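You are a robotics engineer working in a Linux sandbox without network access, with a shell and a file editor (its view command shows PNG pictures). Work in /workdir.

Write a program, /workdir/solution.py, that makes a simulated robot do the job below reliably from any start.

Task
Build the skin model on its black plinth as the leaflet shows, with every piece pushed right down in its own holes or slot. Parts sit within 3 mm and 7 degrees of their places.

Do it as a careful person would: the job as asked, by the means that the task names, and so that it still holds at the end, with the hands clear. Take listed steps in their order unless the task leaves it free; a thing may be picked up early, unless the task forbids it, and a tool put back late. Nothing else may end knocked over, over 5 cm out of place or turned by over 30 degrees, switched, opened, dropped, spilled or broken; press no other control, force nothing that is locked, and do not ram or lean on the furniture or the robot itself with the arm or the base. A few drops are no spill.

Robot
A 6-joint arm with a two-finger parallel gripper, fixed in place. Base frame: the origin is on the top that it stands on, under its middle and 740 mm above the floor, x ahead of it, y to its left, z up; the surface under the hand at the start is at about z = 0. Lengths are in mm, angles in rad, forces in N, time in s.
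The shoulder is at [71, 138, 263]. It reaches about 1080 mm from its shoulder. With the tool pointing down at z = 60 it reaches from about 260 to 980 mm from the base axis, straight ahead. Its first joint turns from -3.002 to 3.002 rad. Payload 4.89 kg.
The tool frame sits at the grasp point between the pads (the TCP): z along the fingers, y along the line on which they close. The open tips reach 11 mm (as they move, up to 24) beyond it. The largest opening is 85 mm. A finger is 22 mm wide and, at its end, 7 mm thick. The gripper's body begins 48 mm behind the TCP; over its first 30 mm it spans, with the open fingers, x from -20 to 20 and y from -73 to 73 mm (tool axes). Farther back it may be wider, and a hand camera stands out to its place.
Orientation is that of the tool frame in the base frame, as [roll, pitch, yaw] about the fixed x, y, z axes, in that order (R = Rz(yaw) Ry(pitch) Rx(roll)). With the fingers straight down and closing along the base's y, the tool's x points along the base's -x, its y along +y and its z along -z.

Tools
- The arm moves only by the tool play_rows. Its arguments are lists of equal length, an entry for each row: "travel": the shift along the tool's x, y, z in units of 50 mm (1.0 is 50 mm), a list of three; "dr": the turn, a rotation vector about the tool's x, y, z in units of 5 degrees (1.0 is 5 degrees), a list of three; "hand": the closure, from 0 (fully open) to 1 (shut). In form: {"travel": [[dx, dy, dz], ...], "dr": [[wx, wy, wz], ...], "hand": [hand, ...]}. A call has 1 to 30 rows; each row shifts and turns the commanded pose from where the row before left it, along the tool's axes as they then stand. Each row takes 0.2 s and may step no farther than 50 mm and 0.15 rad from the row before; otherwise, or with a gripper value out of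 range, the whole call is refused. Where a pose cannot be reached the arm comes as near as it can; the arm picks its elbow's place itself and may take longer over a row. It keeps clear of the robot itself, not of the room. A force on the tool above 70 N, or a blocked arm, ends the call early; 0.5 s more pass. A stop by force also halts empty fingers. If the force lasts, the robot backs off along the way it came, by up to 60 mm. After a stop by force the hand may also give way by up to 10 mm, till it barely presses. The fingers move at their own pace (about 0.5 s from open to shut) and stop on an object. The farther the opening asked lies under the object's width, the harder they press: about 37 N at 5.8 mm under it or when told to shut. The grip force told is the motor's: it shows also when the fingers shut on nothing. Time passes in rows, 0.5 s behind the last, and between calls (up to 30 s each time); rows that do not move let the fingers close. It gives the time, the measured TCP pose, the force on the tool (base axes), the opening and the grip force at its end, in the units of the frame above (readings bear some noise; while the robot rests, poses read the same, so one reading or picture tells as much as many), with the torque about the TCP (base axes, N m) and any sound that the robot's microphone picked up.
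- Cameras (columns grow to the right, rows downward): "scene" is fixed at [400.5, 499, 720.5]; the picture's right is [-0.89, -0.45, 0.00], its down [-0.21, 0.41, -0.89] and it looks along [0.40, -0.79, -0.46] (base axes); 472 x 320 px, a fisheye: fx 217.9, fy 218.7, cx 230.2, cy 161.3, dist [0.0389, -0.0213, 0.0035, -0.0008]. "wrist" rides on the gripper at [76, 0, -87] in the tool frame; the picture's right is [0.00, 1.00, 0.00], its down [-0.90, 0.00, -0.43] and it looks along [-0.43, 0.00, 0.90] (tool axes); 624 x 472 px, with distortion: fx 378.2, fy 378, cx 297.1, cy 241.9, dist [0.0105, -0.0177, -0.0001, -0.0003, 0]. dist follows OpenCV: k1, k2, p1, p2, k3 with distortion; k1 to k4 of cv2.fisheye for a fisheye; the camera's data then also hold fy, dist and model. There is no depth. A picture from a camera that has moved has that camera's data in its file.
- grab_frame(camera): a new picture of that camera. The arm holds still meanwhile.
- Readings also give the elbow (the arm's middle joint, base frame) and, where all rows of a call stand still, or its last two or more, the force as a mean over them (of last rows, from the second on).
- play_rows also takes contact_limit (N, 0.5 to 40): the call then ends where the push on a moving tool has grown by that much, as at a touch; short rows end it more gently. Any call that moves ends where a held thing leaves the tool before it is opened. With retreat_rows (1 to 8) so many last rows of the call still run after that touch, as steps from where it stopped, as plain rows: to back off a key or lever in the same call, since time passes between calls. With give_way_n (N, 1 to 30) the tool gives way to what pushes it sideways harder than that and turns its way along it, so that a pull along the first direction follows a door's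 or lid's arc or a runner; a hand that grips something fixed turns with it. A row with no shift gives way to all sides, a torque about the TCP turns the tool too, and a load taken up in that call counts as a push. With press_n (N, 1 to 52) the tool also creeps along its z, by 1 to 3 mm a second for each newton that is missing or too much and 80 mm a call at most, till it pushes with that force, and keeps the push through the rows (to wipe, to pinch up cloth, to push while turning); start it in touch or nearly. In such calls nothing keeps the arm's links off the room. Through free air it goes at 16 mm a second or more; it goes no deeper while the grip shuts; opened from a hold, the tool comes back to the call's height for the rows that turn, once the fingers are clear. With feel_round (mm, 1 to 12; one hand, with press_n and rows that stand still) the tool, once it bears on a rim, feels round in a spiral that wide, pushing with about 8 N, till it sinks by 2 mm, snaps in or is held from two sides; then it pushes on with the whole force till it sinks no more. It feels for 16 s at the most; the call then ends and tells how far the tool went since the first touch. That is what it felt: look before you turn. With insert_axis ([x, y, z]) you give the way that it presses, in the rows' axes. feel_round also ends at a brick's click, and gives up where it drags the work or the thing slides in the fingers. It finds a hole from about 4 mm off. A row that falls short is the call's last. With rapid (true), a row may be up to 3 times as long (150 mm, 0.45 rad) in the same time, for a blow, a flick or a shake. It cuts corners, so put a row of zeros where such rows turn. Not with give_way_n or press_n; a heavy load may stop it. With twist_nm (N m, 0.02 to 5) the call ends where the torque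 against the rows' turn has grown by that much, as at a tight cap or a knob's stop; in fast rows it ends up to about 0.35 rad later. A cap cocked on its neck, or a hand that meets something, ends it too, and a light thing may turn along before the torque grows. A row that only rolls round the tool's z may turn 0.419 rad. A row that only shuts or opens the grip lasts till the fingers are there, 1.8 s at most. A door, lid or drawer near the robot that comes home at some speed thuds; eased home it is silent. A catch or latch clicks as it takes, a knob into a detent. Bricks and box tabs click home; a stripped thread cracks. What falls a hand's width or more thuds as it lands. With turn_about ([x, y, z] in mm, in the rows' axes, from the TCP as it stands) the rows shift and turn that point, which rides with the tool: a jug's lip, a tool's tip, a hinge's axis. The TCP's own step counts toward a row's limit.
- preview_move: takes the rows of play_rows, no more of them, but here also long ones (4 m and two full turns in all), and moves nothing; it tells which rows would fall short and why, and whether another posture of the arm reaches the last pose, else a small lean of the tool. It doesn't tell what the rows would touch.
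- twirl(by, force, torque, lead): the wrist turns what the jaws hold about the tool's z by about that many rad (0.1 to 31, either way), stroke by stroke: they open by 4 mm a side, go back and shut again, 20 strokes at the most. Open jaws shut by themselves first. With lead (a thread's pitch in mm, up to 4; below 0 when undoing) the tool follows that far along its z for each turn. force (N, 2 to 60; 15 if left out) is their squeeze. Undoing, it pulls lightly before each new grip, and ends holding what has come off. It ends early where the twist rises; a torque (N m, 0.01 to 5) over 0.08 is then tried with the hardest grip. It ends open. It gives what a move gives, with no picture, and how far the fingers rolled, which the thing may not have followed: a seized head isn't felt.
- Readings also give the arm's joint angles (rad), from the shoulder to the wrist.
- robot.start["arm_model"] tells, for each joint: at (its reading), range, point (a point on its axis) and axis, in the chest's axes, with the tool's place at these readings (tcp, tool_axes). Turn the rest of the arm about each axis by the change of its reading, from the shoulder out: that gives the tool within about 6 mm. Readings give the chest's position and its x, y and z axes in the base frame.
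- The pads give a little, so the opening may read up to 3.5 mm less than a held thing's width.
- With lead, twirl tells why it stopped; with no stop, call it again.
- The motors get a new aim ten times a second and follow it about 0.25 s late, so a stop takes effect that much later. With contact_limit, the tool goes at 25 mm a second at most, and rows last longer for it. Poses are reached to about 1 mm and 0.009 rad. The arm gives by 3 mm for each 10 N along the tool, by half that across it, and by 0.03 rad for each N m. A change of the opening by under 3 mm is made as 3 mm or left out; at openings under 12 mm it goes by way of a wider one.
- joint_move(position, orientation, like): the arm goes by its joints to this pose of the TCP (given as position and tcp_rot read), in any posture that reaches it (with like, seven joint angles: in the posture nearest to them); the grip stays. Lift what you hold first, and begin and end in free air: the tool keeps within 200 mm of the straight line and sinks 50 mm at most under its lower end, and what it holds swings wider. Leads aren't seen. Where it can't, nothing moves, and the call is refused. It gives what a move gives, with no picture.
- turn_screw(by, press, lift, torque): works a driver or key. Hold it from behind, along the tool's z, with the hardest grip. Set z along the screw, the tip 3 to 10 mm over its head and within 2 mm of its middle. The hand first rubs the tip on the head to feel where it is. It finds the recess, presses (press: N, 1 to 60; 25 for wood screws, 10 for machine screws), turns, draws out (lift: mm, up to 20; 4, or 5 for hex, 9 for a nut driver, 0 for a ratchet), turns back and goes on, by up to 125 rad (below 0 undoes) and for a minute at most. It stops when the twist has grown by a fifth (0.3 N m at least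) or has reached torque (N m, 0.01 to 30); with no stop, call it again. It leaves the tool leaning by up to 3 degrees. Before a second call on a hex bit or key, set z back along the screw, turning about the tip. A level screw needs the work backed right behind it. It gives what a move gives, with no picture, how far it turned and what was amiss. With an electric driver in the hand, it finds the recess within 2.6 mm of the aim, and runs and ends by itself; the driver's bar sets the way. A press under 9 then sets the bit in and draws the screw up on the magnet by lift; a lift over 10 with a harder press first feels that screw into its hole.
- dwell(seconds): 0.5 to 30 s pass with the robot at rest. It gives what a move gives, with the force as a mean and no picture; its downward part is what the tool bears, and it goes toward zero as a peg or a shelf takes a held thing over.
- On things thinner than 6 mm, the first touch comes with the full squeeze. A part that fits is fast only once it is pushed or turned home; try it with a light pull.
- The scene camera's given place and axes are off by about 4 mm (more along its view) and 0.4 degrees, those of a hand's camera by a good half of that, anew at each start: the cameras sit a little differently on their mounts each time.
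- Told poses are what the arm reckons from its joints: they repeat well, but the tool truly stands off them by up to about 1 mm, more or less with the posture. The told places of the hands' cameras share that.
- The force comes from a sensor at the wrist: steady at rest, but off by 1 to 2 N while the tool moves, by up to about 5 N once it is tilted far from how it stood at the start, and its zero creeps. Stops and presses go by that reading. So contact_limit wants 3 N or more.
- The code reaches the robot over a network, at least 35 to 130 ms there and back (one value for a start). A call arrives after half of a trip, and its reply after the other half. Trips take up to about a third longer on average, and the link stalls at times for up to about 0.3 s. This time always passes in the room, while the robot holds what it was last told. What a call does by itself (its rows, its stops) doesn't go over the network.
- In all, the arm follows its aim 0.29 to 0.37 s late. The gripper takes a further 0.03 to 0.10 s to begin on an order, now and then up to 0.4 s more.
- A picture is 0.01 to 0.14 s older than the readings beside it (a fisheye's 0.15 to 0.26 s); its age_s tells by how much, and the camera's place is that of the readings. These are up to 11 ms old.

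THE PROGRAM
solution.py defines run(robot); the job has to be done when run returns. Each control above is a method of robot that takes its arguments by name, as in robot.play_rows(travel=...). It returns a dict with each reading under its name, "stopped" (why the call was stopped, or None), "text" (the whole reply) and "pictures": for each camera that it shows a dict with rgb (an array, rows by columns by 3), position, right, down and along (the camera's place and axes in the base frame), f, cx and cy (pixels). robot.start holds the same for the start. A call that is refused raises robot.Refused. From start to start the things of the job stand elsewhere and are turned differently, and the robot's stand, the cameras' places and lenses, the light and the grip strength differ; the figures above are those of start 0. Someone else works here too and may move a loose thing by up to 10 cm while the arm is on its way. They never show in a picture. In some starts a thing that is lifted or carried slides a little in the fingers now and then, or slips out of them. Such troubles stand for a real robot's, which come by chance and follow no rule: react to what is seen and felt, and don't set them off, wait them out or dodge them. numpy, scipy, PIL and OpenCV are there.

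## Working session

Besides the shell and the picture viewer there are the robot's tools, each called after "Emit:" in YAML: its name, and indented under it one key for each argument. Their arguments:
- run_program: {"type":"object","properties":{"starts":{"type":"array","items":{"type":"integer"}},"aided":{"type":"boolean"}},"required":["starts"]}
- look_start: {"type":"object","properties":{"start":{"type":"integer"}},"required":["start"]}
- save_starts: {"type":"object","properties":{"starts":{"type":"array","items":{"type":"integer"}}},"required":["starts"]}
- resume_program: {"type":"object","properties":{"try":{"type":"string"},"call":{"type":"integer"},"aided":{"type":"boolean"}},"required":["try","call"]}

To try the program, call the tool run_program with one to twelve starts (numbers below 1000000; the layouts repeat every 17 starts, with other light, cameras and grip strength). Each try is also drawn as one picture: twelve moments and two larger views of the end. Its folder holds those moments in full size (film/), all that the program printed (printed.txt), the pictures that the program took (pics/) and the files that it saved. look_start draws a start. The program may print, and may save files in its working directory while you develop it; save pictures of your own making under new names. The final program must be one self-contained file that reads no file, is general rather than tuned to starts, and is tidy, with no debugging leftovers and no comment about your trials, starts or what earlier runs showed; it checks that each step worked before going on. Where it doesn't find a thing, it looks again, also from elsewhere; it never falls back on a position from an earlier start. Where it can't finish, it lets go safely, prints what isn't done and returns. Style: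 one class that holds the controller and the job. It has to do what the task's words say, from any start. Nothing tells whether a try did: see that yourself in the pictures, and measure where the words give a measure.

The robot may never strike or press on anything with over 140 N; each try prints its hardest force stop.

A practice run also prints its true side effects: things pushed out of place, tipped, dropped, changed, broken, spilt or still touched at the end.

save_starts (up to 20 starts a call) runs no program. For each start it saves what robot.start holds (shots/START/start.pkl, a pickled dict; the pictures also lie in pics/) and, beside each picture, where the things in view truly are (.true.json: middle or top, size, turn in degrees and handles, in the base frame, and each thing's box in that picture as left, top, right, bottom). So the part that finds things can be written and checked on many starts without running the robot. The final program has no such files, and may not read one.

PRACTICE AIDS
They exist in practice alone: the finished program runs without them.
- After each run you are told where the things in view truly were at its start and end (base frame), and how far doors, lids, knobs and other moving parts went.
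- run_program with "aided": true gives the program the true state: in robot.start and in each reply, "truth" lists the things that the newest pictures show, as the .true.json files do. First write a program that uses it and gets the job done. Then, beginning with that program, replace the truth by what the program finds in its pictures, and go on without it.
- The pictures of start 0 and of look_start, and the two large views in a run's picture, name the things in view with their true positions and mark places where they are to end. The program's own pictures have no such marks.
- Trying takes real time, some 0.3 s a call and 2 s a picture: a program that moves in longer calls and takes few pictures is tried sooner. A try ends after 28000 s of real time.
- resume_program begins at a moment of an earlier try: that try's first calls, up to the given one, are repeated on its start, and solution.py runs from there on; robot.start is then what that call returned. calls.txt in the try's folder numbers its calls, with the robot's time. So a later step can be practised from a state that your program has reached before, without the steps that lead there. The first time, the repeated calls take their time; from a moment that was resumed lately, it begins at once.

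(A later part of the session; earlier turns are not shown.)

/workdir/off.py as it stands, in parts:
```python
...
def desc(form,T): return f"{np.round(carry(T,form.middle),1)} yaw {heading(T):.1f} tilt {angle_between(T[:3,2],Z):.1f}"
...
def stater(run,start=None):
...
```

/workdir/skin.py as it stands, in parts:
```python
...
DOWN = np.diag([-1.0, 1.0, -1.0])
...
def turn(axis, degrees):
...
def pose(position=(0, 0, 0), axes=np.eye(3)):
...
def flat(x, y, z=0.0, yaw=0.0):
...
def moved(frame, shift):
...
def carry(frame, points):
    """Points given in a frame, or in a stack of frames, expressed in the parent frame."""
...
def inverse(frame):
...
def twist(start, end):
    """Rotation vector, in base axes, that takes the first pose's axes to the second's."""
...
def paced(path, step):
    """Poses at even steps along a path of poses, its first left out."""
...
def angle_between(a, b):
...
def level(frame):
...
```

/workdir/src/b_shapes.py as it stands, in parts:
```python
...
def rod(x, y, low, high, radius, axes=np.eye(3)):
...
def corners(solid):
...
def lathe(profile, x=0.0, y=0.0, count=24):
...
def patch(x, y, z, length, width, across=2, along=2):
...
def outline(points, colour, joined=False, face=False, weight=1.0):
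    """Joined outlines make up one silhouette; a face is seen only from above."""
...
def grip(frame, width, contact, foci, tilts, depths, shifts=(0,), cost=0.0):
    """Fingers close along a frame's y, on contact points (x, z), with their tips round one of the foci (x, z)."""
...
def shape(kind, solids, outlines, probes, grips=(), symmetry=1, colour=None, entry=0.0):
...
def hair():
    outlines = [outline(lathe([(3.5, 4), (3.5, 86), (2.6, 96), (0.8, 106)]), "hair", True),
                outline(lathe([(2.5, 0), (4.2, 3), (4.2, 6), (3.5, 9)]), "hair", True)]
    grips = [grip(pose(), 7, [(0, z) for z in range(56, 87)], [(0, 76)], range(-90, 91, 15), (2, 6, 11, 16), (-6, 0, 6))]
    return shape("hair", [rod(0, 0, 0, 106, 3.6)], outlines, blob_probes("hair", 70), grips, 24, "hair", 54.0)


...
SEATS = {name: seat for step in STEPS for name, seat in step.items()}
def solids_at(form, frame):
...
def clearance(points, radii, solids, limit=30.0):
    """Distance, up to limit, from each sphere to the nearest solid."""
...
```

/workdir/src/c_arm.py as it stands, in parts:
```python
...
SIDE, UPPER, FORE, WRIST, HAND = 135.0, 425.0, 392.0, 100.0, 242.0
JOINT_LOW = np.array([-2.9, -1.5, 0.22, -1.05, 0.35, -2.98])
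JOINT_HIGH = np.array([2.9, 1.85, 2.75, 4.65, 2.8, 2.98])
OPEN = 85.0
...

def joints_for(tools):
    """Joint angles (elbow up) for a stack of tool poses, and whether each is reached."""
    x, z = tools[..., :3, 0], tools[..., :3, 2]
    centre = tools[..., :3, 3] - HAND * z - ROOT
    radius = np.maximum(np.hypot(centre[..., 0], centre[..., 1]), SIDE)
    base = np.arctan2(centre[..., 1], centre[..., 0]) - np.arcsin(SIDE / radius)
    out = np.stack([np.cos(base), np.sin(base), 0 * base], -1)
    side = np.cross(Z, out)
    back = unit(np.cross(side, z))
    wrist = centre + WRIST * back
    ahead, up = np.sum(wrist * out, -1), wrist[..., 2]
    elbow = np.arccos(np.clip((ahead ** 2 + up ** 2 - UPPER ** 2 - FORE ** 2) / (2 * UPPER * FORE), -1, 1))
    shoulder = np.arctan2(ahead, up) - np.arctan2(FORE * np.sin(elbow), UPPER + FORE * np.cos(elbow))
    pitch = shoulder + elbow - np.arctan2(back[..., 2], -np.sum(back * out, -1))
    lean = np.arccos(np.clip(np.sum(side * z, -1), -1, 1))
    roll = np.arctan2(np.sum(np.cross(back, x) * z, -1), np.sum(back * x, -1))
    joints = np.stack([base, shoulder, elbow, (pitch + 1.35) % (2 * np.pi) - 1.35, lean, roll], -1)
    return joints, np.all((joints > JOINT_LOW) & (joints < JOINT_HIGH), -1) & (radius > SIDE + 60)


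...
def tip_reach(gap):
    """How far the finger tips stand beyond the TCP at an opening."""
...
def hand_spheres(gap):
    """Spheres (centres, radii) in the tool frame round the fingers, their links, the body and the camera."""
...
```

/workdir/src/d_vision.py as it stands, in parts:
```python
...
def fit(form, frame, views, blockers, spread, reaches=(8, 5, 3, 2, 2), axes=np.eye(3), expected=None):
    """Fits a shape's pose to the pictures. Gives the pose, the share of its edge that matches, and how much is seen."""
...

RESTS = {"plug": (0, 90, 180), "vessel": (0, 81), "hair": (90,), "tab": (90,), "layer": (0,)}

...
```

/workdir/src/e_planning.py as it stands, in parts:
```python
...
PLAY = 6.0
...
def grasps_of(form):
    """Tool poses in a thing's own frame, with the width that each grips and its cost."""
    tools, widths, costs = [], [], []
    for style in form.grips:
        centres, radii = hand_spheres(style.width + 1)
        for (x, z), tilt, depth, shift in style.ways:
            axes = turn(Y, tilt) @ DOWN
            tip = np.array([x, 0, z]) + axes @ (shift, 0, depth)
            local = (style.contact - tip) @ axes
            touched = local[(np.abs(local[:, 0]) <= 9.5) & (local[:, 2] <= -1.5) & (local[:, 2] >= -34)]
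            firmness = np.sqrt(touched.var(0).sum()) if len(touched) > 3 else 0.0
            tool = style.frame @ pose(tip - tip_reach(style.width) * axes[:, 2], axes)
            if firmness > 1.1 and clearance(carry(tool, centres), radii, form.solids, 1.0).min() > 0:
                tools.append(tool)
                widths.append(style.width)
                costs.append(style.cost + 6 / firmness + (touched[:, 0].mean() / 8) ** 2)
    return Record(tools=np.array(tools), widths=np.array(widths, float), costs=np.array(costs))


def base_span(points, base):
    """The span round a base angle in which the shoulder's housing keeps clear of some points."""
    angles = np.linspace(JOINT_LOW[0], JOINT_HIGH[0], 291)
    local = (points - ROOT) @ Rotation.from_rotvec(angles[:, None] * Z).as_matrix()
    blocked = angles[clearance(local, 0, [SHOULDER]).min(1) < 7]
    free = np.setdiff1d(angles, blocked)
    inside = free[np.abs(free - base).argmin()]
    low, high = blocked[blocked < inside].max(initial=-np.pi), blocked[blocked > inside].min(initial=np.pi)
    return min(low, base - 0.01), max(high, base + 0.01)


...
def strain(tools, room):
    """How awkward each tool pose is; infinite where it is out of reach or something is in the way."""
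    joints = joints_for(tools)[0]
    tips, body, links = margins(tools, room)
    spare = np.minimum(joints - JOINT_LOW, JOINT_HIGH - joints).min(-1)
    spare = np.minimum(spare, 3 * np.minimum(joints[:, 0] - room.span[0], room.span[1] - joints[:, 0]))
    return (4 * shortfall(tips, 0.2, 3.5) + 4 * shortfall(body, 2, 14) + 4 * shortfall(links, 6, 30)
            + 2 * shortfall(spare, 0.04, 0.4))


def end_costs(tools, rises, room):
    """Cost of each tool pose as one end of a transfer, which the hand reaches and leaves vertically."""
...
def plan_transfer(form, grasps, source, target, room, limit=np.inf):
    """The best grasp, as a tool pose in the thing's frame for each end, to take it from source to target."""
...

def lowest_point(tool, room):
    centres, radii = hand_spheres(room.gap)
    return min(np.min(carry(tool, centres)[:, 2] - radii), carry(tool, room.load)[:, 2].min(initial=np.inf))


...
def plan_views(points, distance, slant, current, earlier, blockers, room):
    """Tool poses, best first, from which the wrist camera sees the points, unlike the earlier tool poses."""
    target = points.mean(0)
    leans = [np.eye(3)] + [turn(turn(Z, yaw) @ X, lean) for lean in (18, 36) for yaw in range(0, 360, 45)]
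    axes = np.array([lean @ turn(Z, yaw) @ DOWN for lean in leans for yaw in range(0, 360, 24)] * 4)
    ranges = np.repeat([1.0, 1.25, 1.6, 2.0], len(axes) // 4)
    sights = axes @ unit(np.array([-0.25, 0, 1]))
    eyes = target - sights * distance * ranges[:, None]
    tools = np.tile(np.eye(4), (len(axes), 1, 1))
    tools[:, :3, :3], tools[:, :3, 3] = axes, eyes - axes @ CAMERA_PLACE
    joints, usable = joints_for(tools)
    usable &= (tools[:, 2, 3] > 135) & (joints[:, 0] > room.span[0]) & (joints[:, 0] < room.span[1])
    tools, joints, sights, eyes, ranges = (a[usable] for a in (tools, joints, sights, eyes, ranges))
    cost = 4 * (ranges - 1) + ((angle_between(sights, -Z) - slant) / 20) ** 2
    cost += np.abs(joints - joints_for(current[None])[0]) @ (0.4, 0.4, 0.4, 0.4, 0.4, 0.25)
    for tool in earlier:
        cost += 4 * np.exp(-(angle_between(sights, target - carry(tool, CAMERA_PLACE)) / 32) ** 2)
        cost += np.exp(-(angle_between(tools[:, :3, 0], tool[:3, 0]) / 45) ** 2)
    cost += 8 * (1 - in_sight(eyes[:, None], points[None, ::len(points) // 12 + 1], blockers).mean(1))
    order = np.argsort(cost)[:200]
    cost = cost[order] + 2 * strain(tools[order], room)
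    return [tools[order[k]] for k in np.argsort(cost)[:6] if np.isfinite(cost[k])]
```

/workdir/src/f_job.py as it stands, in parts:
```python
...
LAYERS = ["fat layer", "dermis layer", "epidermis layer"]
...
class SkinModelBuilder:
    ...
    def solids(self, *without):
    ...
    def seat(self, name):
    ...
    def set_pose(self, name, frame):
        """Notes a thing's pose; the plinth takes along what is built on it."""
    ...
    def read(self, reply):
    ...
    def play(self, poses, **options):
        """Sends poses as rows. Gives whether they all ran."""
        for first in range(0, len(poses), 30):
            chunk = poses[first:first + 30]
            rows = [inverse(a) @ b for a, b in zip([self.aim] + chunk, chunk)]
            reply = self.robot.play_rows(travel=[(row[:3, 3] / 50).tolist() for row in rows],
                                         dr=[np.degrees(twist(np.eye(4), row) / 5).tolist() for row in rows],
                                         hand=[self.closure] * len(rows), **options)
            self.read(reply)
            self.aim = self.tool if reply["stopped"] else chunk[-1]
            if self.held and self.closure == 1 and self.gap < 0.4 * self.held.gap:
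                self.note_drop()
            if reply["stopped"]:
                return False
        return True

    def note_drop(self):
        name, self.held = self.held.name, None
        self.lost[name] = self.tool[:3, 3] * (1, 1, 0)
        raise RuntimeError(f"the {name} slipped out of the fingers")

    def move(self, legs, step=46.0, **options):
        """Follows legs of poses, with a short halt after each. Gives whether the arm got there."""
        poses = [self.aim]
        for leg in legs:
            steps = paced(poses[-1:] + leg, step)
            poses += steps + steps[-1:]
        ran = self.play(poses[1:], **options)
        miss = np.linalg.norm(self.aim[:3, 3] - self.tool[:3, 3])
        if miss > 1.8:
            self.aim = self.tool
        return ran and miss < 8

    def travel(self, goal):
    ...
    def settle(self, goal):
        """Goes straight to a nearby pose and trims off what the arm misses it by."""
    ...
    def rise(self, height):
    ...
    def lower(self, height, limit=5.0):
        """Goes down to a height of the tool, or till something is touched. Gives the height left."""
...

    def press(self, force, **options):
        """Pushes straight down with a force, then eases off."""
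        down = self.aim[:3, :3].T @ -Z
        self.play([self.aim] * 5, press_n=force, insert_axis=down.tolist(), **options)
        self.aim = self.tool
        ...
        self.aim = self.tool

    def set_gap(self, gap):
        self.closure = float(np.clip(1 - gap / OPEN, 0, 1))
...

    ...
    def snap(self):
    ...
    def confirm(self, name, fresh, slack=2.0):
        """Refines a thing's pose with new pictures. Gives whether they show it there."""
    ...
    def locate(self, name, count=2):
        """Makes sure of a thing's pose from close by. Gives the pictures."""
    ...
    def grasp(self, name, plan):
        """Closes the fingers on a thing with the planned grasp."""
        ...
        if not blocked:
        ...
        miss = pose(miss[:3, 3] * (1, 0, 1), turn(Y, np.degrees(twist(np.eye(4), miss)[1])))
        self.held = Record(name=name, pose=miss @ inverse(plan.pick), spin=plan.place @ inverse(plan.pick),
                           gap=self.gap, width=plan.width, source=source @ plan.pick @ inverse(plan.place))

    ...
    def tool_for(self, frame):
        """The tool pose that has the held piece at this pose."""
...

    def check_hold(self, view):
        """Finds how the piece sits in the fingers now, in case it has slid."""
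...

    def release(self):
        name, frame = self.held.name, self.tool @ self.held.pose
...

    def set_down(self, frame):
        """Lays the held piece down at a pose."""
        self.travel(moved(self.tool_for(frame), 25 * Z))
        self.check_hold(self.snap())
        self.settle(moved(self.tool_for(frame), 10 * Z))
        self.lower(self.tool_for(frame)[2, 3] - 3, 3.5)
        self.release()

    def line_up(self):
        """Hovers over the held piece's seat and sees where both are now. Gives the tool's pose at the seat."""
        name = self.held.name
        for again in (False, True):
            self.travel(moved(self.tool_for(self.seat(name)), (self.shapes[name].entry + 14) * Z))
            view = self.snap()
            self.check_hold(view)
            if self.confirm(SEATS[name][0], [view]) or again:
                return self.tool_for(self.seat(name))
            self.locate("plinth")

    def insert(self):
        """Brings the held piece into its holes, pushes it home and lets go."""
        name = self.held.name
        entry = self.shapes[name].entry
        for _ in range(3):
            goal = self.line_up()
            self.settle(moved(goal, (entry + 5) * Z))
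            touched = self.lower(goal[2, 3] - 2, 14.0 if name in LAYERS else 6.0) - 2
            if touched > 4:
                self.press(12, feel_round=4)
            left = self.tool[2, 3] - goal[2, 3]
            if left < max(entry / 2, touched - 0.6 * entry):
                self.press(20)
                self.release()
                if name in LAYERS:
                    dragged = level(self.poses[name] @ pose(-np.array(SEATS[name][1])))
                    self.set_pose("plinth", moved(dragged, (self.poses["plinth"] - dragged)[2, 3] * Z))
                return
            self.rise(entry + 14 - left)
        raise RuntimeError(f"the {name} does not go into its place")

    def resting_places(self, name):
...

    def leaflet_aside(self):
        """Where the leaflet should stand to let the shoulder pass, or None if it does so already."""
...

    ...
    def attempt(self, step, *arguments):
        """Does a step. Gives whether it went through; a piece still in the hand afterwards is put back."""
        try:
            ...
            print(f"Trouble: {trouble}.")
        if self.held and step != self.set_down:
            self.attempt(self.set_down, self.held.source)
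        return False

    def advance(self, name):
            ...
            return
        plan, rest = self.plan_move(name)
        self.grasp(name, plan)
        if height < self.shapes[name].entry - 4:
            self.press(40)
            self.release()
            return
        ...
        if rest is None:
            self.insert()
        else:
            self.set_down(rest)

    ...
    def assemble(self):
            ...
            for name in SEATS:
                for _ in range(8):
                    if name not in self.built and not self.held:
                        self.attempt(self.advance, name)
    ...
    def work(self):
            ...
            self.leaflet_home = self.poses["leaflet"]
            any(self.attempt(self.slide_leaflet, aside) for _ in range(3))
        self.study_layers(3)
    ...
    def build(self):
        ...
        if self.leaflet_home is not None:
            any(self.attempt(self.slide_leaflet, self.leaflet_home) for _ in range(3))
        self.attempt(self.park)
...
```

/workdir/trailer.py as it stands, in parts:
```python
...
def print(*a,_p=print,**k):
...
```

View /workdir/v/a.png

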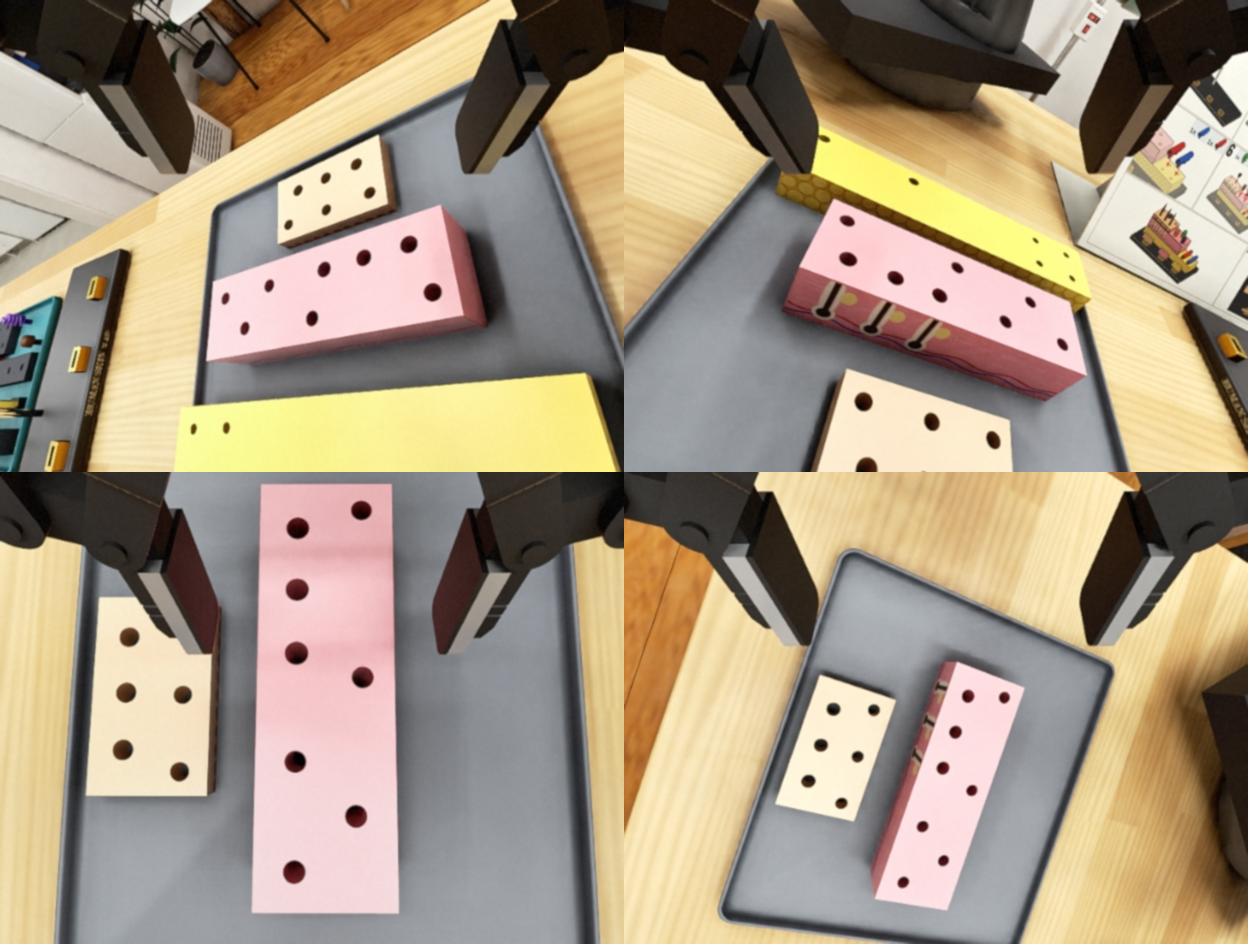

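```bash
cd /workdir && for s in 1 2 3 4 5 7 9 10; do echo "== $s"; grep -B6 "feel_round" runs/013_start$s/dev.txt | grep "check_hold\|feel_round\|lower left" | sed -E 's/foot\(tool\).*m\[([0-9.]+)\] n\[[ 0-9]+\] m\[([0-9.]+)\] n\[[ 0-9]+\]/ k\1 s\2/' | cut -c1-190 | head -9; done; grep -h "check_hold.*hair" runs/013_start{2,7,10}/dev.txt | cut -c1-260
```

```text
== 1
[163] check_hold artery ERR [-0.2  0.4  1.5] tilt 0/0 -> ERR [-0.9  1.3  1.3] tilt 0/0 v48 gap 54.0  k0.7 s0.77 slid [-6.5  0.1  1.6] -15.6 
[168] lower left 14.8 F [-0.7  0.3  1.4] 
[169]    rows {'press_n': 12, 'feel_round': 4} z 75.6 F [-0.7, 0.2, 0.7] gap 54.0 | row 5: it sank and bears again, or is h [ -2.   -1.2 -11.6]
== 2
[216] check_hold oil gland ERR [0.8 0.8 0.2] tilt 0/0 -> ERR [0.2 0.7 0.1] tilt 0/0 v60 gap 16.5  k0.58 s0.61 slid [-2.2  0.4  1.6] -5.7 
[221] lower left 12.7 F [-0.7  0.6  0.1] 
[222]    rows {'press_n': 12, 'feel_round': 4} z 119.5 F [-0.3, 1.2, 1.9] gap 16.5 | row 5: it sank and bears again, or is h [ -1.7  -1.1 -10.7]
[349] check_hold third hair ERR [-0.4 -0.5  1.5] tilt 0/0 -> ERR [-1.2 -1.6  0.4] tilt 3/0 v90 gap 8.1  k0.56 s0.83 slid [3.5 0.4 2. ] 2.8 
[353] lower left 55.6 F [-0.2  1.4  1.3] (3s)
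[354]    rows {'press_n': 12, 'feel_round': 4} z 134.5 F [-0.1, 0.9, 1.5] gap 8.1 | row 5: it sank and bears again, or is h [ -3.2  -1.6 -53.9]
[423] check_hold fat tab ERR [0.1 0.8 0.3] tilt 0/1 -> ERR [0.1 0.8 0.3] tilt 0/1 v108 gap 46.1  k0. s0.04 slid [8.8 0.  3.2] 10.9 
[428] lower left 12.0 F [ 0.2  0.5 -0.3] 
[429]    rows {'press_n': 12, 'feel_round': 4} z 58.3 F [-0.4, 0.1, 1.5] gap 46.1 | row 5: it sank and bears again, or is h [ 0.8  0.5 -9.6]
== 3
[207] check_hold mole ERR [ 0.6 -0.9  0.2] tilt 0/0 -> ERR [ 0.5 -0.9  0.5] tilt 0/0 v58 gap 16.7  k0.89 s0.89 slid [ 0.3 -0.1 -0.6] 0.8 
[210] lower left 12.6 F [0.3 0.2 1.5] (4s)
[211]    rows {'press_n': 12, 'feel_round': 4} z 128.1 F [1.0, 0.1, 1.3] gap 16.7 | row 5: it sank and bears again, or is h [  0.2  -0.1 -10.9]
[258] check_hold nerve ending ERR [ 0.3 -0.9  0.3] tilt 0/2 -> ERR [ 0.5 -0.9  0.1] tilt 1/2 v70 gap 16.3  k0.47 s0.68 slid [-1.7 -0.  -0.8] -3.7 
[261] lower left 13.0 F [ 0.4 -0.2  0.8] (4s)
[262]    rows {'press_n': 12, 'feel_round': 4} z 118.4 F [-0.1, 0.2, 1.2] gap 16.3 | row 5: it sank and bears again, or is h [ -0.2  -0.1 -11.8]
[340] check_hold second hair ERR [-0.1 -1.4  0.8] tilt 0/0 -> ERR [-0.5 -0.7  4.7] tilt 4/0 v88 gap 8.0  k0.64 s0.89 slid [-2.9 -0.  -4.1] -3.9 
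[342] lower left 60.1 F [0.9 0.  1.2] (3s)
[343]    rows {'press_n': 12, 'feel_round': 4} z 137.6 F [0.9, 0.8, 1.0] gap 8.0 | row 5: it sank and bears again, or is h [  0.   -0.1 -54.4]
== 4
== 5
[127] check_hold artery ERR [ 0.5 -0.  -0.3] tilt 0/1 -> ERR [ 0.2 -0.  -0.1] tilt 0/1 v38 gap 54.0  k0.73 s0.56 slid [-6.6 -0.   2.8] -9.6 
[132] lower left 13.0 F [ 2.1  0.9 -0.7] (3s)
[133]    rows {'press_n': 12, 'feel_round': 4} z 71.9 F [3.5, 1.1, 7.9] gap 54.0 |  [  2.7   3.6 -11. ]
[155] check_hold vein ERR [-1.1  0.6 -1.2] tilt 0/0 -> ERR [ 2.2  1.1 -6.4] tilt 3/0 v44 gap 54.0  k0.46 s0.8 slid [-5.  -0.   4.3] -3.3 
[158] lower left 7.5 F [0.7 0.4 1.9] (3s)
[159]    rows {'press_n': 12, 'feel_round': 4} z 71.0 F [0.3, 0.0, 1.7] gap 54.0 | row 5: it sank and bears again, or is h [  2.7  -0.9 -11.8]
[292] check_hold sweat gland ERR [-0.2 -0.4  0.4] tilt 0/0 -> ERR [-2.3  0.4  0.6] tilt 8/0 v75 gap 16.5  k0.43 s0.87 slid [-5.   0.5 -0.3] -8.4 
[297] lower left 15.1 F [ 0.5 -1.4  1.9] 
[298]    rows {'press_n': 12, 'feel_round': 4} z 118.4 F [-0.1, -0.1, 1.4] gap 16.5 | row 5: it sank and bears again, or is h [ -1.6   1.4 -10.1]
== 7
[138] check_hold artery ERR [-0.4 -0.5 -0.7] tilt 0/0 -> ERR [-0.6 -0.1 -0.2] tilt 1/0 v42 gap 54.0  k0.88 s0.87 slid [ 2.   0.3 -2.4] 0.4 
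[140] lower left 13.0 F [-1.   0.1  0.9] 
[141]    rows {'press_n': 12, 'feel_round': 4} z 74.2 F [-0.3, -0.1, 2.5] gap 54.0 | row 5: it sank and bears again, or is h [ -0.2  -0.3 -11.1]
[165] check_hold vein ERR [-0.2 -0.4 -0.3] tilt 0/0 -> ERR [-0.6  0.  -0.6] tilt 0/0 v48 gap 54.0  k0.97 s0.99 slid [-0.2 -0.   2.5] 2.2 
[169] lower left 12.2 F [-0.1  1.3 -0.3] 
[170]    rows {'press_n': 12, 'feel_round': 4} z 73.9 F [-0.6, 0.7, 1.0] gap 54.0 | row 5: it sank and bears again, or is h [  0.4   1.7 -10.7]
[215] check_hold oil gland ERR [ 0.6 -0.5 -0.3] tilt 0/1 -> ERR [ 0.3  0.1 -0.3] tilt 0/1 v60 gap 16.9  k0.8 s0.9 slid [ 3.1 -0.2 -4.3] -2.8 
[218] lower left 13.1 F [-0.3 -0.1 -0.3] 
[219]    rows {'press_n': 12, 'feel_round': 4} z 116.6 F [3.1, 2.7, -0.4] gap 16.9 | row 5: it sank and bears again, or is h [ -1.7  -2.6 -10.9]
== 9
== 10
[250] check_hold nerve ending ERR [-0.2 -0.2  0.3] tilt 0/1 -> ERR [-0.5 -0.2  0.4] tilt 0/1 v66 gap 16.9  k0.53 s0.68 slid [-2.2  0.3 -4.8] -9.6 
[252] lower left 13.7 F [-1.  -1.6 -0.7] (4s)
[253]    rows {'press_n': 12, 'feel_round': 4} z 112.3 F [0.1, -5.4, 8.5] gap 16.4 |  [ -1.1  -2.7 -11.5]
[302] check_hold first hair ERR [-0.4 -0.3  1.9] tilt 0/0 -> ERR [ 0. -2.  6.] tilt 5/0 v78 gap 8.1  k0.63 s0.91 slid [-2.9  0.1 -4.3] -5.0 
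[304] lower left 8.9 F [-0.4 -0.3  0.2] (21s)
[305]    rows {'press_n': 12, 'feel_round': 4} z 134.1 F [-4.5, 5.4, 8.1] gap 8.1 |  [ 2.2 -3.5 -0.9]
[327] check_hold second hair ERR [-0.2  0.1  1.3] tilt 0/0 -> ERR [-0.1 -1.3  5. ] tilt 4/0 v84 gap 8.1  k0.55 s0.84 slid [-2.9  0.4 -3.9] -4.6 
[332] lower left 7.5 F [-0.2 -0.1 -0.2] (15s)
[333]    rows {'press_n': 12, 'feel_round': 4} z 133.5 F [1.9, 1.5, -0.7] gap 8.1 | row 5: it sank and bears again, or is h [-1.3 -3.3 -0.2]
[298] check_hold first hair ERR [ 0.  -0.   0.2] tilt 0/0 -> ERR [0.  0.1 0.3] tilt 0/0 v78 gap 8.1 foot(tool) [-0.   -0.09 -0.06] rot [0.15 0.13 0.04] m[0.63] n[20] m[0.79] n[27] slid [5.  0.2 2.5] 3.6 
[324] check_hold second hair ERR [-0.1  0.4  1.2] tilt 0/1 -> ERR [-0.   1.3  1.2] tilt 1/1 v84 gap 8.1 foot(tool) [-1.59  0.18 -0.42] rot [ 0.05 -0.88  0.01] m[0.6] n[21] m[0.82] n[27] slid [ 4.2 -0.2  2.7] 3.1 
[349] check_hold third hair ERR [-0.4 -0.5  1.5] tilt 0/0 -> ERR [-1.2 -1.6  0.4] tilt 3/0 v90 gap 8.1 foot(tool) [3.55 0.39 2.05] rot [-0.16  2.79 -0.04] m[0.56] n[23] m[0.83] n[28] slid [3.5 0.4 2. ] 2.8 
[332] check_hold first hair ERR [-0.5 -0.2  2.4] tilt 0/0 -> ERR [-0.6  2.3  6.5] tilt 4/0 v90 gap 7.9 foot(tool) [-1.47 -0.06 -4.2 ] rot [-0.01 -4.35 -0.  ] m[0.61] n[36] m[0.93] n[34] slid [-1.5 -0.1 -4.2] -4.4 
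[358] check_hold second hair ERR [-0.8  0.3  1.7] tilt 0/1 -> ERR [-2.   1.8  5.8] tilt 5/1 v96 gap 7.9 foot(tool) [-3.04  0.18 -4.31] rot [ 0.01 -5.4   0.  ] m[0.57] n[38] m[0.92] n[32] slid [-3.   0.2 -4.3] -5.4 
[385] check_hold third hair ERR [-0.2  0.2  1.4] tilt 0/0 -> ERR [-1.7  1.5  5.8] tilt 5/0 v102 gap 7.9 foot(tool) [-2.72 -0.05 -4.58] rot [-0.01 -5.14 -0.  ] m[0.62] n[37] m[0.89] n[33] slid [-2.7 -0.1 -4.6] -5.1 
[392] check_hold third hair ERR [-1.7  1.   4.4] tilt 1/3 -> ERR [-0.9  0.3  4.7] tilt 1/3 v103 gap 7.9 foot(tool) [-1.49 -0.   -0.44] rot [ 0.09 -0.54  0.01] m[0.87] n[32] m[0.95] n[34] slid [-0.1  0.1 -4.3] -2.1 
[302] check_hold first hair ERR [-0.4 -0.3  1.9] tilt 0/0 -> ERR [ 0. -2.  6.] tilt 5/0 v78 gap 8.1 foot(tool) [-2.94  0.05 -4.29] rot [ 0.17 -5.01  0.02] m[0.63] n[39] m[0.91] n[35] slid [-2.9  0.1 -4.3] -5.0 
[327] check_hold second hair ERR [-0.2  0.1  1.3] tilt 0/0 -> ERR [-0.1 -1.3  5. ] tilt 4/0 v84 gap 8.1 foot(tool) [-2.9   0.44 -3.86] rot [-0.03 -4.61 -0.  ] m[0.55] n[39] m[0.84] n[36] slid [-2.9  0.4 -3.9] -4.6 
[358] check_hold third hair ERR [ 0.6 -0.7  0.8] tilt 0/1 -> ERR [ 0.5 -0.8  0.9] tilt 0/1 v90 gap 8.1 foot(tool) [ 0.16 -0.11 -0.12] rot [ 0.15  0.13 -0.  ] m[0.62] n[38] m[0.65] n[41] slid [ 5.4 -0.  -0. ] 1.9 
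```

```bash
cd /workdir && cat > ed.py <<'E'
def rep(path,a,b,n=1):
    s=open('/workdir/src/'+path).read(); assert s.count(a)>=1,(path,a); assert n!=1 or s.count(a)==1,('many',path,a); open('/workdir/src/'+path,'w').write(s.replace(a,b))
def block(path,start,end,new):
    s=open('/workdir/src/'+path).read(); i=s.index(start); j=s.index(end,i+len(start)) if end else len(s); open('/workdir/src/'+path,'w').write(s[:i]+new+s[j:])
E
python3 - <<'E'
from ed import *
rep('c_arm.py','JOINT_LOW = np.array([-2.9,','JOINT_LOW = np.array([-1.8,'); rep('c_arm.py','JOINT_HIGH = np.array([2.9,','JOINT_HIGH = np.array([2.0,')
rep('c_arm.py','def joints_for(tools):','''def spare_travel(joints):
    """How far the joints are from their ends, and the upper arm from leaning back into the robot's body."""
    leaning = joints[..., 1] - np.interp(joints[..., 0], (0.2, 0.45, 1.2, 2.0), (-1.0, -0.38, -0.25, 0.02))
    return np.minimum(np.minimum(joints - JOINT_LOW, JOINT_HIGH - joints).min(-1), 3 * leaning)


def joints_for(tools):''')
rep('c_arm.py','np.all((joints > JOINT_LOW) & (joints < JOINT_HIGH), -1) & (radius','(spare_travel(joints) > 0) & (radius')
rep('e_planning.py','''    spare = np.minimum(joints - JOINT_LOW, JOINT_HIGH - joints).min(-1)
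    spare = np.minimum(spare, 3 *''','''    spare = np.minimum(spare_travel(joints), 3 *''')
rep('e_planning.py','JOINT_HIGH[0], 291)','JOINT_HIGH[0], 191)')
rep('e_planning.py','def lowest_point(tool, room):','''def plan_delivery(form, grasps, source, target, room, limit=np.inf):
    """A transfer that ends at the target or, where the fingers would be in the way, a short drop above it."""
    for drop in (0, 3, 6):
        plan = plan_transfer(form, grasps, source, moved(target, drop * Z), room, limit - drop)
        if plan:
            return Record(**vars(plan) | {"cost": plan.cost + drop, "drop": drop})
    return None


def leaning_axes(leans, turns):
    """Tool axes that point down or lean from that by some angles, each at some turns round the vertical."""
    tilts = [np.eye(3)] + [turn(turn(Z, yaw) @ X, lean) for lean in leans for yaw in range(0, 360, 45)]
    return np.array([tilt @ turn(Z, 360 * k / turns) @ DOWN for tilt in tilts for k in range(turns)])


def plan_drag(points, room):
    """The tool pose with the shut tips on top of a thing's points, and the shift that takes it into the open."""
    floor, ceiling = points[:, 2].min(), points[:, 2].max()
    walls = [solid for solid in room.solids if corners(solid)[:, 2].max() > floor + 4]
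    lengths = np.arange(0, 51, 5)
    shifts = np.array([[turn(Z, yaw) @ X * length for length in lengths] for yaw in range(0, 360, 15)])
    gaps = clearance(points + shifts[:, :, None], 0, walls, 18.0).min(-1)
    passable = np.minimum.accumulate(gaps, 1) > min(gaps[0, 0], 0) - 1
    gains = np.where(passable & (lengths >= 15), gaps - lengths / 10, -np.inf)
    shift = shifts[np.unravel_index(gains.argmax(), gains.shape)]
    axes = leaning_axes((15, 30), 12)
    tools = np.tile(np.eye(4), (len(axes), 1, 1))
    tools[:, :3, :3] = axes
    tools[:, :3, 3] = points[points[:, 2] > ceiling - 5].mean(0) - tip_reach(0) * axes[:, :, 2]
    tools[:, 2, 3] += ceiling - carry(tools, hand_spheres(0)[0])[..., 2].min(1) + 1
    shut = Record(**vars(room) | {"gap": 0})
    costs = end_costs(tools, (0, 30), shut) + end_costs(moved(tools, shift), (0, 30), shut)
    return (tools[costs.argmin()], shift) if np.isfinite(costs.min() - gains.max()) else (None, None)


def lowest_point(tool, room):''')
rep('e_planning.py','''    leans = [np.eye(3)] + [turn(turn(Z, yaw) @ X, lean) for lean in (18, 36) for yaw in range(0, 360, 45)]
    axes = np.array([lean @ turn(Z, yaw) @ DOWN for lean in leans for yaw in range(0, 360, 24)] * 4)
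''','''    axes = np.tile(leaning_axes((18, 36), 15), (4, 1, 1))
''')
rep('e_planning.py','(np.abs(local[:, 0]) <= 9.5) & (local[:, 2] <= -1.5)','(np.abs(local[:, 0]) <= 10) & (local[:, 2] <= -1.2)')
rep('d_vision.py','"layer": (0,)}','"layer": (0, 90, -90, 180)}')
rep('b_shapes.py','''    outlines = [outline(lathe([(3.5, 4), (3.5, 86), (2.6, 96), (0.8, 106)]), "hair", True),
                outline(lathe([(2.5, 0), (4.2, 3), (4.2, 6), (3.5, 9)]), "hair", True)]
    grips = [grip(pose(), 7, [(0, z) for z in range(56, 87)], [(0, 76)], range(-90, 91, 15), (2, 6, 11, 16), (-6, 0, 6))]
    return shape("hair", [rod(0, 0, 0, 106, 3.6)]''','''    outlines = [outline(lathe([(2.5, 0), (4, 3), (4, 86), (2.8, 96), (0.8, 106)]), "hair", True)]
    grips = [grip(pose(), 8, [(0, z) for z in range(56, 87)], [(0, 76)], range(-90, 91, 15), (2, 6, 11, 16),
                  (-8, -4, 0, 4, 8))]
    return shape("hair", [rod(0, 0, 0, 106, 4)]''')
F='f_job.py'
block(F,'''            self.read(reply)
            self.aim = self.tool if''','    def note_drop','''            self.read(reply)
            astray = np.linalg.norm(chunk[-1][:3, 3] - self.tool[:3, 3]) > 8
            ran = not (reply["stopped"] or astray or np.linalg.norm(twist(self.tool, chunk[-1])) > 0.06)
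            self.aim = chunk[-1] if ran else self.tool
            if self.held and self.closure == 1 and self.gap < 0.4 * self.held.gap:
                self.note_drop()
            if not ran:
                return False
        return True

''')
rep(F,'''        miss = np.linalg.norm(self.aim[:3, 3] - self.tool[:3, 3])
        if miss > 1.8:
            self.aim = self.tool
        return ran and miss < 8
''','''        if np.linalg.norm(self.aim[:3, 3] - self.tool[:3, 3]) > 1.8:
            self.aim = self.tool
        return ran
''')
block(F,'    def press(self','    def set_gap','''    def press(self, force, shift=0 * X, **options):
        """Pushes straight down with a force, perhaps going sideways meanwhile, then eases off."""
        down = self.aim[:3, :3].T @ -Z
        rows = [self.aim] * 5 + paced([self.aim, moved(self.aim, shift)], 3.0)
        self.play(rows, press_n=force, insert_axis=down.tolist(), **options)
        self.aim = self.tool
        self.play([moved(self.aim, max(self.force[2], 0) / 2.6 * Z)] * 2)
        self.aim = self.tool

''')
rep(F,'''spin=plan.place @ inverse(plan.pick),
                           gap=self.gap, width=plan.width, source=source @ plan.pick @ inverse(plan.place))''','''spin=plan.place @ inverse(plan.pick),
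                           gap=self.gap, width=plan.width)''')
block(F,'    def check_hold','    def release','''    def check_hold(self, view, doubt):
        """Sees whether the piece has slid in the fingers; in doubt, weaker signs of that will do."""
        form, frame, axes = self.shapes[self.held.name], view.tool @ self.held.pose, view.tool[:3, :3]
        view.load = []
        kept = fit(form, frame, [view], [], (0.5, 0.3, 0.4, 0.2, 0.4, 0.2), (5, 3, 2, 2), axes)
        slid = fit(form, frame, [view], [], (3, 0.3, 3, 0.2, 8, 0.2), (16, 10, 6, 4, 3, 2, 2), axes)
        if slid.match > max(kept.match + (0.15 if doubt else 0.5), 0.7):
            self.held.pose = inverse(view.tool) @ slid.pose
        view.load = solids_at(form, view.tool @ self.held.pose)

''')
block(F,'    def set_down','    def leaflet_aside','''    def set_down(self, frame):
        """Lays the held piece down at a pose."""
        self.travel(moved(self.tool_for(frame), 25 * Z))
        self.check_hold(self.snap(), False)
        self.settle(moved(self.tool_for(frame), 10 * Z))
        self.lower(self.tool_for(frame)[2, 3] - 3, 3.5)
        self.release()

    def stow(self):
        """Lays the held piece in the layer tray, in whichever way its grasp allows."""
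        room = Record(**vars(self.room()) | {"gap": self.held.width + PLAY, "load": np.zeros((0, 3))})
        places = [moved(place, drop * Z) for drop in (0, 6) for place in self.resting_places(self.held.name, 0)]
        costs = [end_costs(self.tool_for(place)[None], (0, 30), room)[0] for place in places]
        if not np.isfinite(min(costs, default=np.inf)):
            raise RuntimeError(f"there is no place to lay the {self.held.name}")
        self.set_down(places[np.argmin(costs)])

    def line_up(self, doubt):
        """Hovers over the held piece's seat and sees where both are now. Gives the tool's pose at the seat."""
        name = self.held.name
        for again in (False, True):
            self.travel(moved(self.tool_for(self.seat(name)), (self.shapes[name].entry + 14) * Z))
            view = self.snap()
            self.check_hold(view, doubt)
            if self.confirm(SEATS[name][0], [view]) or again:
                return self.tool_for(self.seat(name))
            self.locate("plinth")

    def insert(self, drop):
        """Brings the held piece into its holes, pushes it down to within a drop of its seat and lets go."""
        name = self.held.name
        entry = self.shapes[name].entry - drop
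        for count in range(3):
            goal = moved(self.line_up(count > 0), drop * Z)
            self.settle(moved(goal, (entry + 5) * Z))
            touched = self.lower(goal[2, 3] - 2, 14.0 if name in LAYERS else 6.0) - 2
            if touched > 4:
                self.press(12, feel_round=4)
            left = self.tool[2, 3] - goal[2, 3]
            if left < max(entry / 2, touched - 0.6 * entry):
                self.press(8 if drop else 20)
                self.release()
                if name in LAYERS:
                    dragged = level(self.poses[name] @ pose(-np.array(SEATS[name][1])))
                    self.set_pose("plinth", moved(dragged, (self.poses["plinth"] - dragged)[2, 3] * Z))
                return
            self.rise(entry + 14 - left)
        raise RuntimeError(f"the {name} does not go into its place")

    def drag(self, name):
        """Pulls a piece that the fingers cannot get round into the open, with the shut tips on its top."""
        tool, shift = plan_drag(carry(self.poses[name], self.shapes[name].points), self.room(name))
        if tool is None:
            raise RuntimeError(f"the {name} cannot be reached where it lies")
        self.set_gap(0)
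        self.travel(moved(tool, 20 * Z))
        self.lower(tool[2, 3] - 8, 3.5)
        self.press(6, shift)
        self.poses[name], self.since[name] = moved(self.poses[name], shift), len(self.views)
        self.rise(40)
        self.set_gap(OPEN)

    def resting_places(self, name, *more_tilts):
        """Roomy poses in the layer tray, one for each way round, in which a piece may be laid down."""
        form, tray = self.shapes[name], self.poses["layer tray"]
        others = self.solids(name, "layer tray") + solids_at(self.shapes["layer tray"], tray)[1:]
        places = []
        for tilt, yaw in product(sorted({*RESTS[form.kind], *more_tilts} - {180}), range(0, 360, 45)):
            axes = turn(Z, yaw) @ turn(Y if form.kind in ("vessel", "layer") else X, tilt)
            foot = -axes @ form.middle * (1, 1, 0) + (4 - (form.points @ axes.T)[:, 2].min()) * Z
            frames = tray @ np.array([pose(foot + point, axes) for point in patch(0, 0, 0, 120, 160, 5, 3)])
            gaps = clearance(carry(frames, form.points), 0, others, 80.0).min(1)
            if gaps.max() > 5:
                places.append(frames[gaps.argmax()])
        return places

    def plan_move(self, name):
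        """A grasp that takes a piece to its seat or else to the resting place, also given, that helps the most."""
        plan = partial(plan_delivery, self.shapes[name], self.grasps[name], room=self.room(name))
        best, rest, least = plan(self.poses[name], self.seat(name)), None, np.inf
        for place in [] if best else self.resting_places(name):
            first = plan(self.poses[name], place, limit=least - 3)
            if first:
                second = plan(place, self.seat(name), limit=least - first.cost)
                cost = first.cost + (second.cost if second else 50)
                if cost < least:
                    best, rest, least = first, place, cost
        return best, rest

    def slide_leaflet(self, target):
        """Takes the leaflet by its top edge and slides it along the table, till it is seen at the target."""
        for _ in range(3):
            self.locate("leaflet")
            source = self.poses["leaflet"]
            shift = (target - source)[:3, 3] * (1, 1, 0)
            if np.linalg.norm(shift) < 8:
                return
            plan = plan_transfer(self.shapes["leaflet"], self.grasps["leaflet"], source, target, self.room("leaflet"))
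            if plan is None:
                raise RuntimeError("the leaflet cannot be grasped")
            tool = source @ plan.pick
            self.set_gap(40)
            self.travel(tool @ pose(-50 * Z))
            if self.move([[tool]], 5.0, contact_limit=5):
                self.set_gap(0)
                self.move([[moved(self.aim, shift)]], 5.0, contact_limit=8)
                self.set_gap(40)
                self.poses["leaflet"], self.since["leaflet"] = self.tool @ inverse(plan.pick), len(self.views)
            self.move([[self.aim @ pose(-50 * Z)]], 15.0)

''')
rep(F,'''        if self.held and step != self.set_down:
            self.attempt(self.set_down, self.held.source)''','''        if self.held and step != self.stow:
            self.attempt(self.stow)''')
rep(F,'a piece still in the hand afterwards is put back','a piece still in the hand afterwards is laid aside')
rep(F,'''        plan, rest = self.plan_move(name)
        self.grasp(name, plan)''','''        plan, rest = self.plan_move(name)
        if plan is None:
            self.drag(name)
            return
        self.grasp(name, plan)''')
rep(F,'''            self.insert()
        else:
            self.set_down(rest)''','''            self.insert(plan.drop)
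        else:
            self.set_down(moved(rest, plan.drop * Z))''')
rep(F,'any(self.attempt(self.slide_leaflet, aside) for _ in range(3))','self.attempt(self.slide_leaflet, aside)')
rep(F,'any(self.attempt(self.slide_leaflet, self.leaflet_home) for _ in range(3))','self.attempt(self.slide_leaflet, self.leaflet_home)')
rep(F,'for _ in range(8):\n                    if name not in','for _ in range(10):\n                    if name not in')
E
sh mkdev.sh
cat > t24.py <<'E'
from off import *
import sys
for run,name in (('013_start1','mole'),('013_start4','vein')):
    b=stater(run); 
    if run.endswith('1'): b.poses['leaflet']=flat(374,299,0,41.2)
    for k in range(4):
        t=time.time(); plan,rest=b.plan_move(name)
        print(name,desc(b.shapes[name],b.poses[name]),plan and (round(plan.cost,1),plan.drop,round(angle_between((b.poses[name]@plan.pick)[:3,2],-Z))),rest is not None and desc(b.shapes[name],rest),round(time.time()-t,1))
        if plan is None:
            T,s=plan_drag(carry(b.poses[name],b.shapes[name].points),b.room(name)); print('drag',T,s); b.poses[name]=moved(b.poses[name],s)
        elif rest is None: break
        else: b.poses[name]=rest
E
python3 t24.py
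```

```text
1510 skin.py
mole [783.4 157.7  16.3] yaw 118.1 tilt 180.0 (np.float64(17.6), 3, 30) [ 322.1 -189.7   11.9] yaw 130.9 tilt 90.0 11.2
mole [ 322.1 -189.7   11.9] yaw 130.9 tilt 90.0 (np.float64(17.0), 6, 30) False 0.6
vein [862.5 278.3   5.8] yaw 142.8 tilt 81.0 None False 1.0
drag [[ -1.     0.     0.   866.16]
 [  0.     1.     0.   275.59]
 [  0.     0.    -1.    38.89]
 [  0.     0.     0.     1.  ]] [17.32 10.    0.  ]
vein [879.8 288.3   5.8] yaw 142.8 tilt 81.0 (np.float64(2.0), 0, 1) [ 354.9 -243.1   10.3] yaw -87.2 tilt 81.0 1.0
vein [ 354.9 -243.1   10.3] yaw -87.2 tilt 81.0 (np.float64(5.7), 0, 61) False 0.1
```

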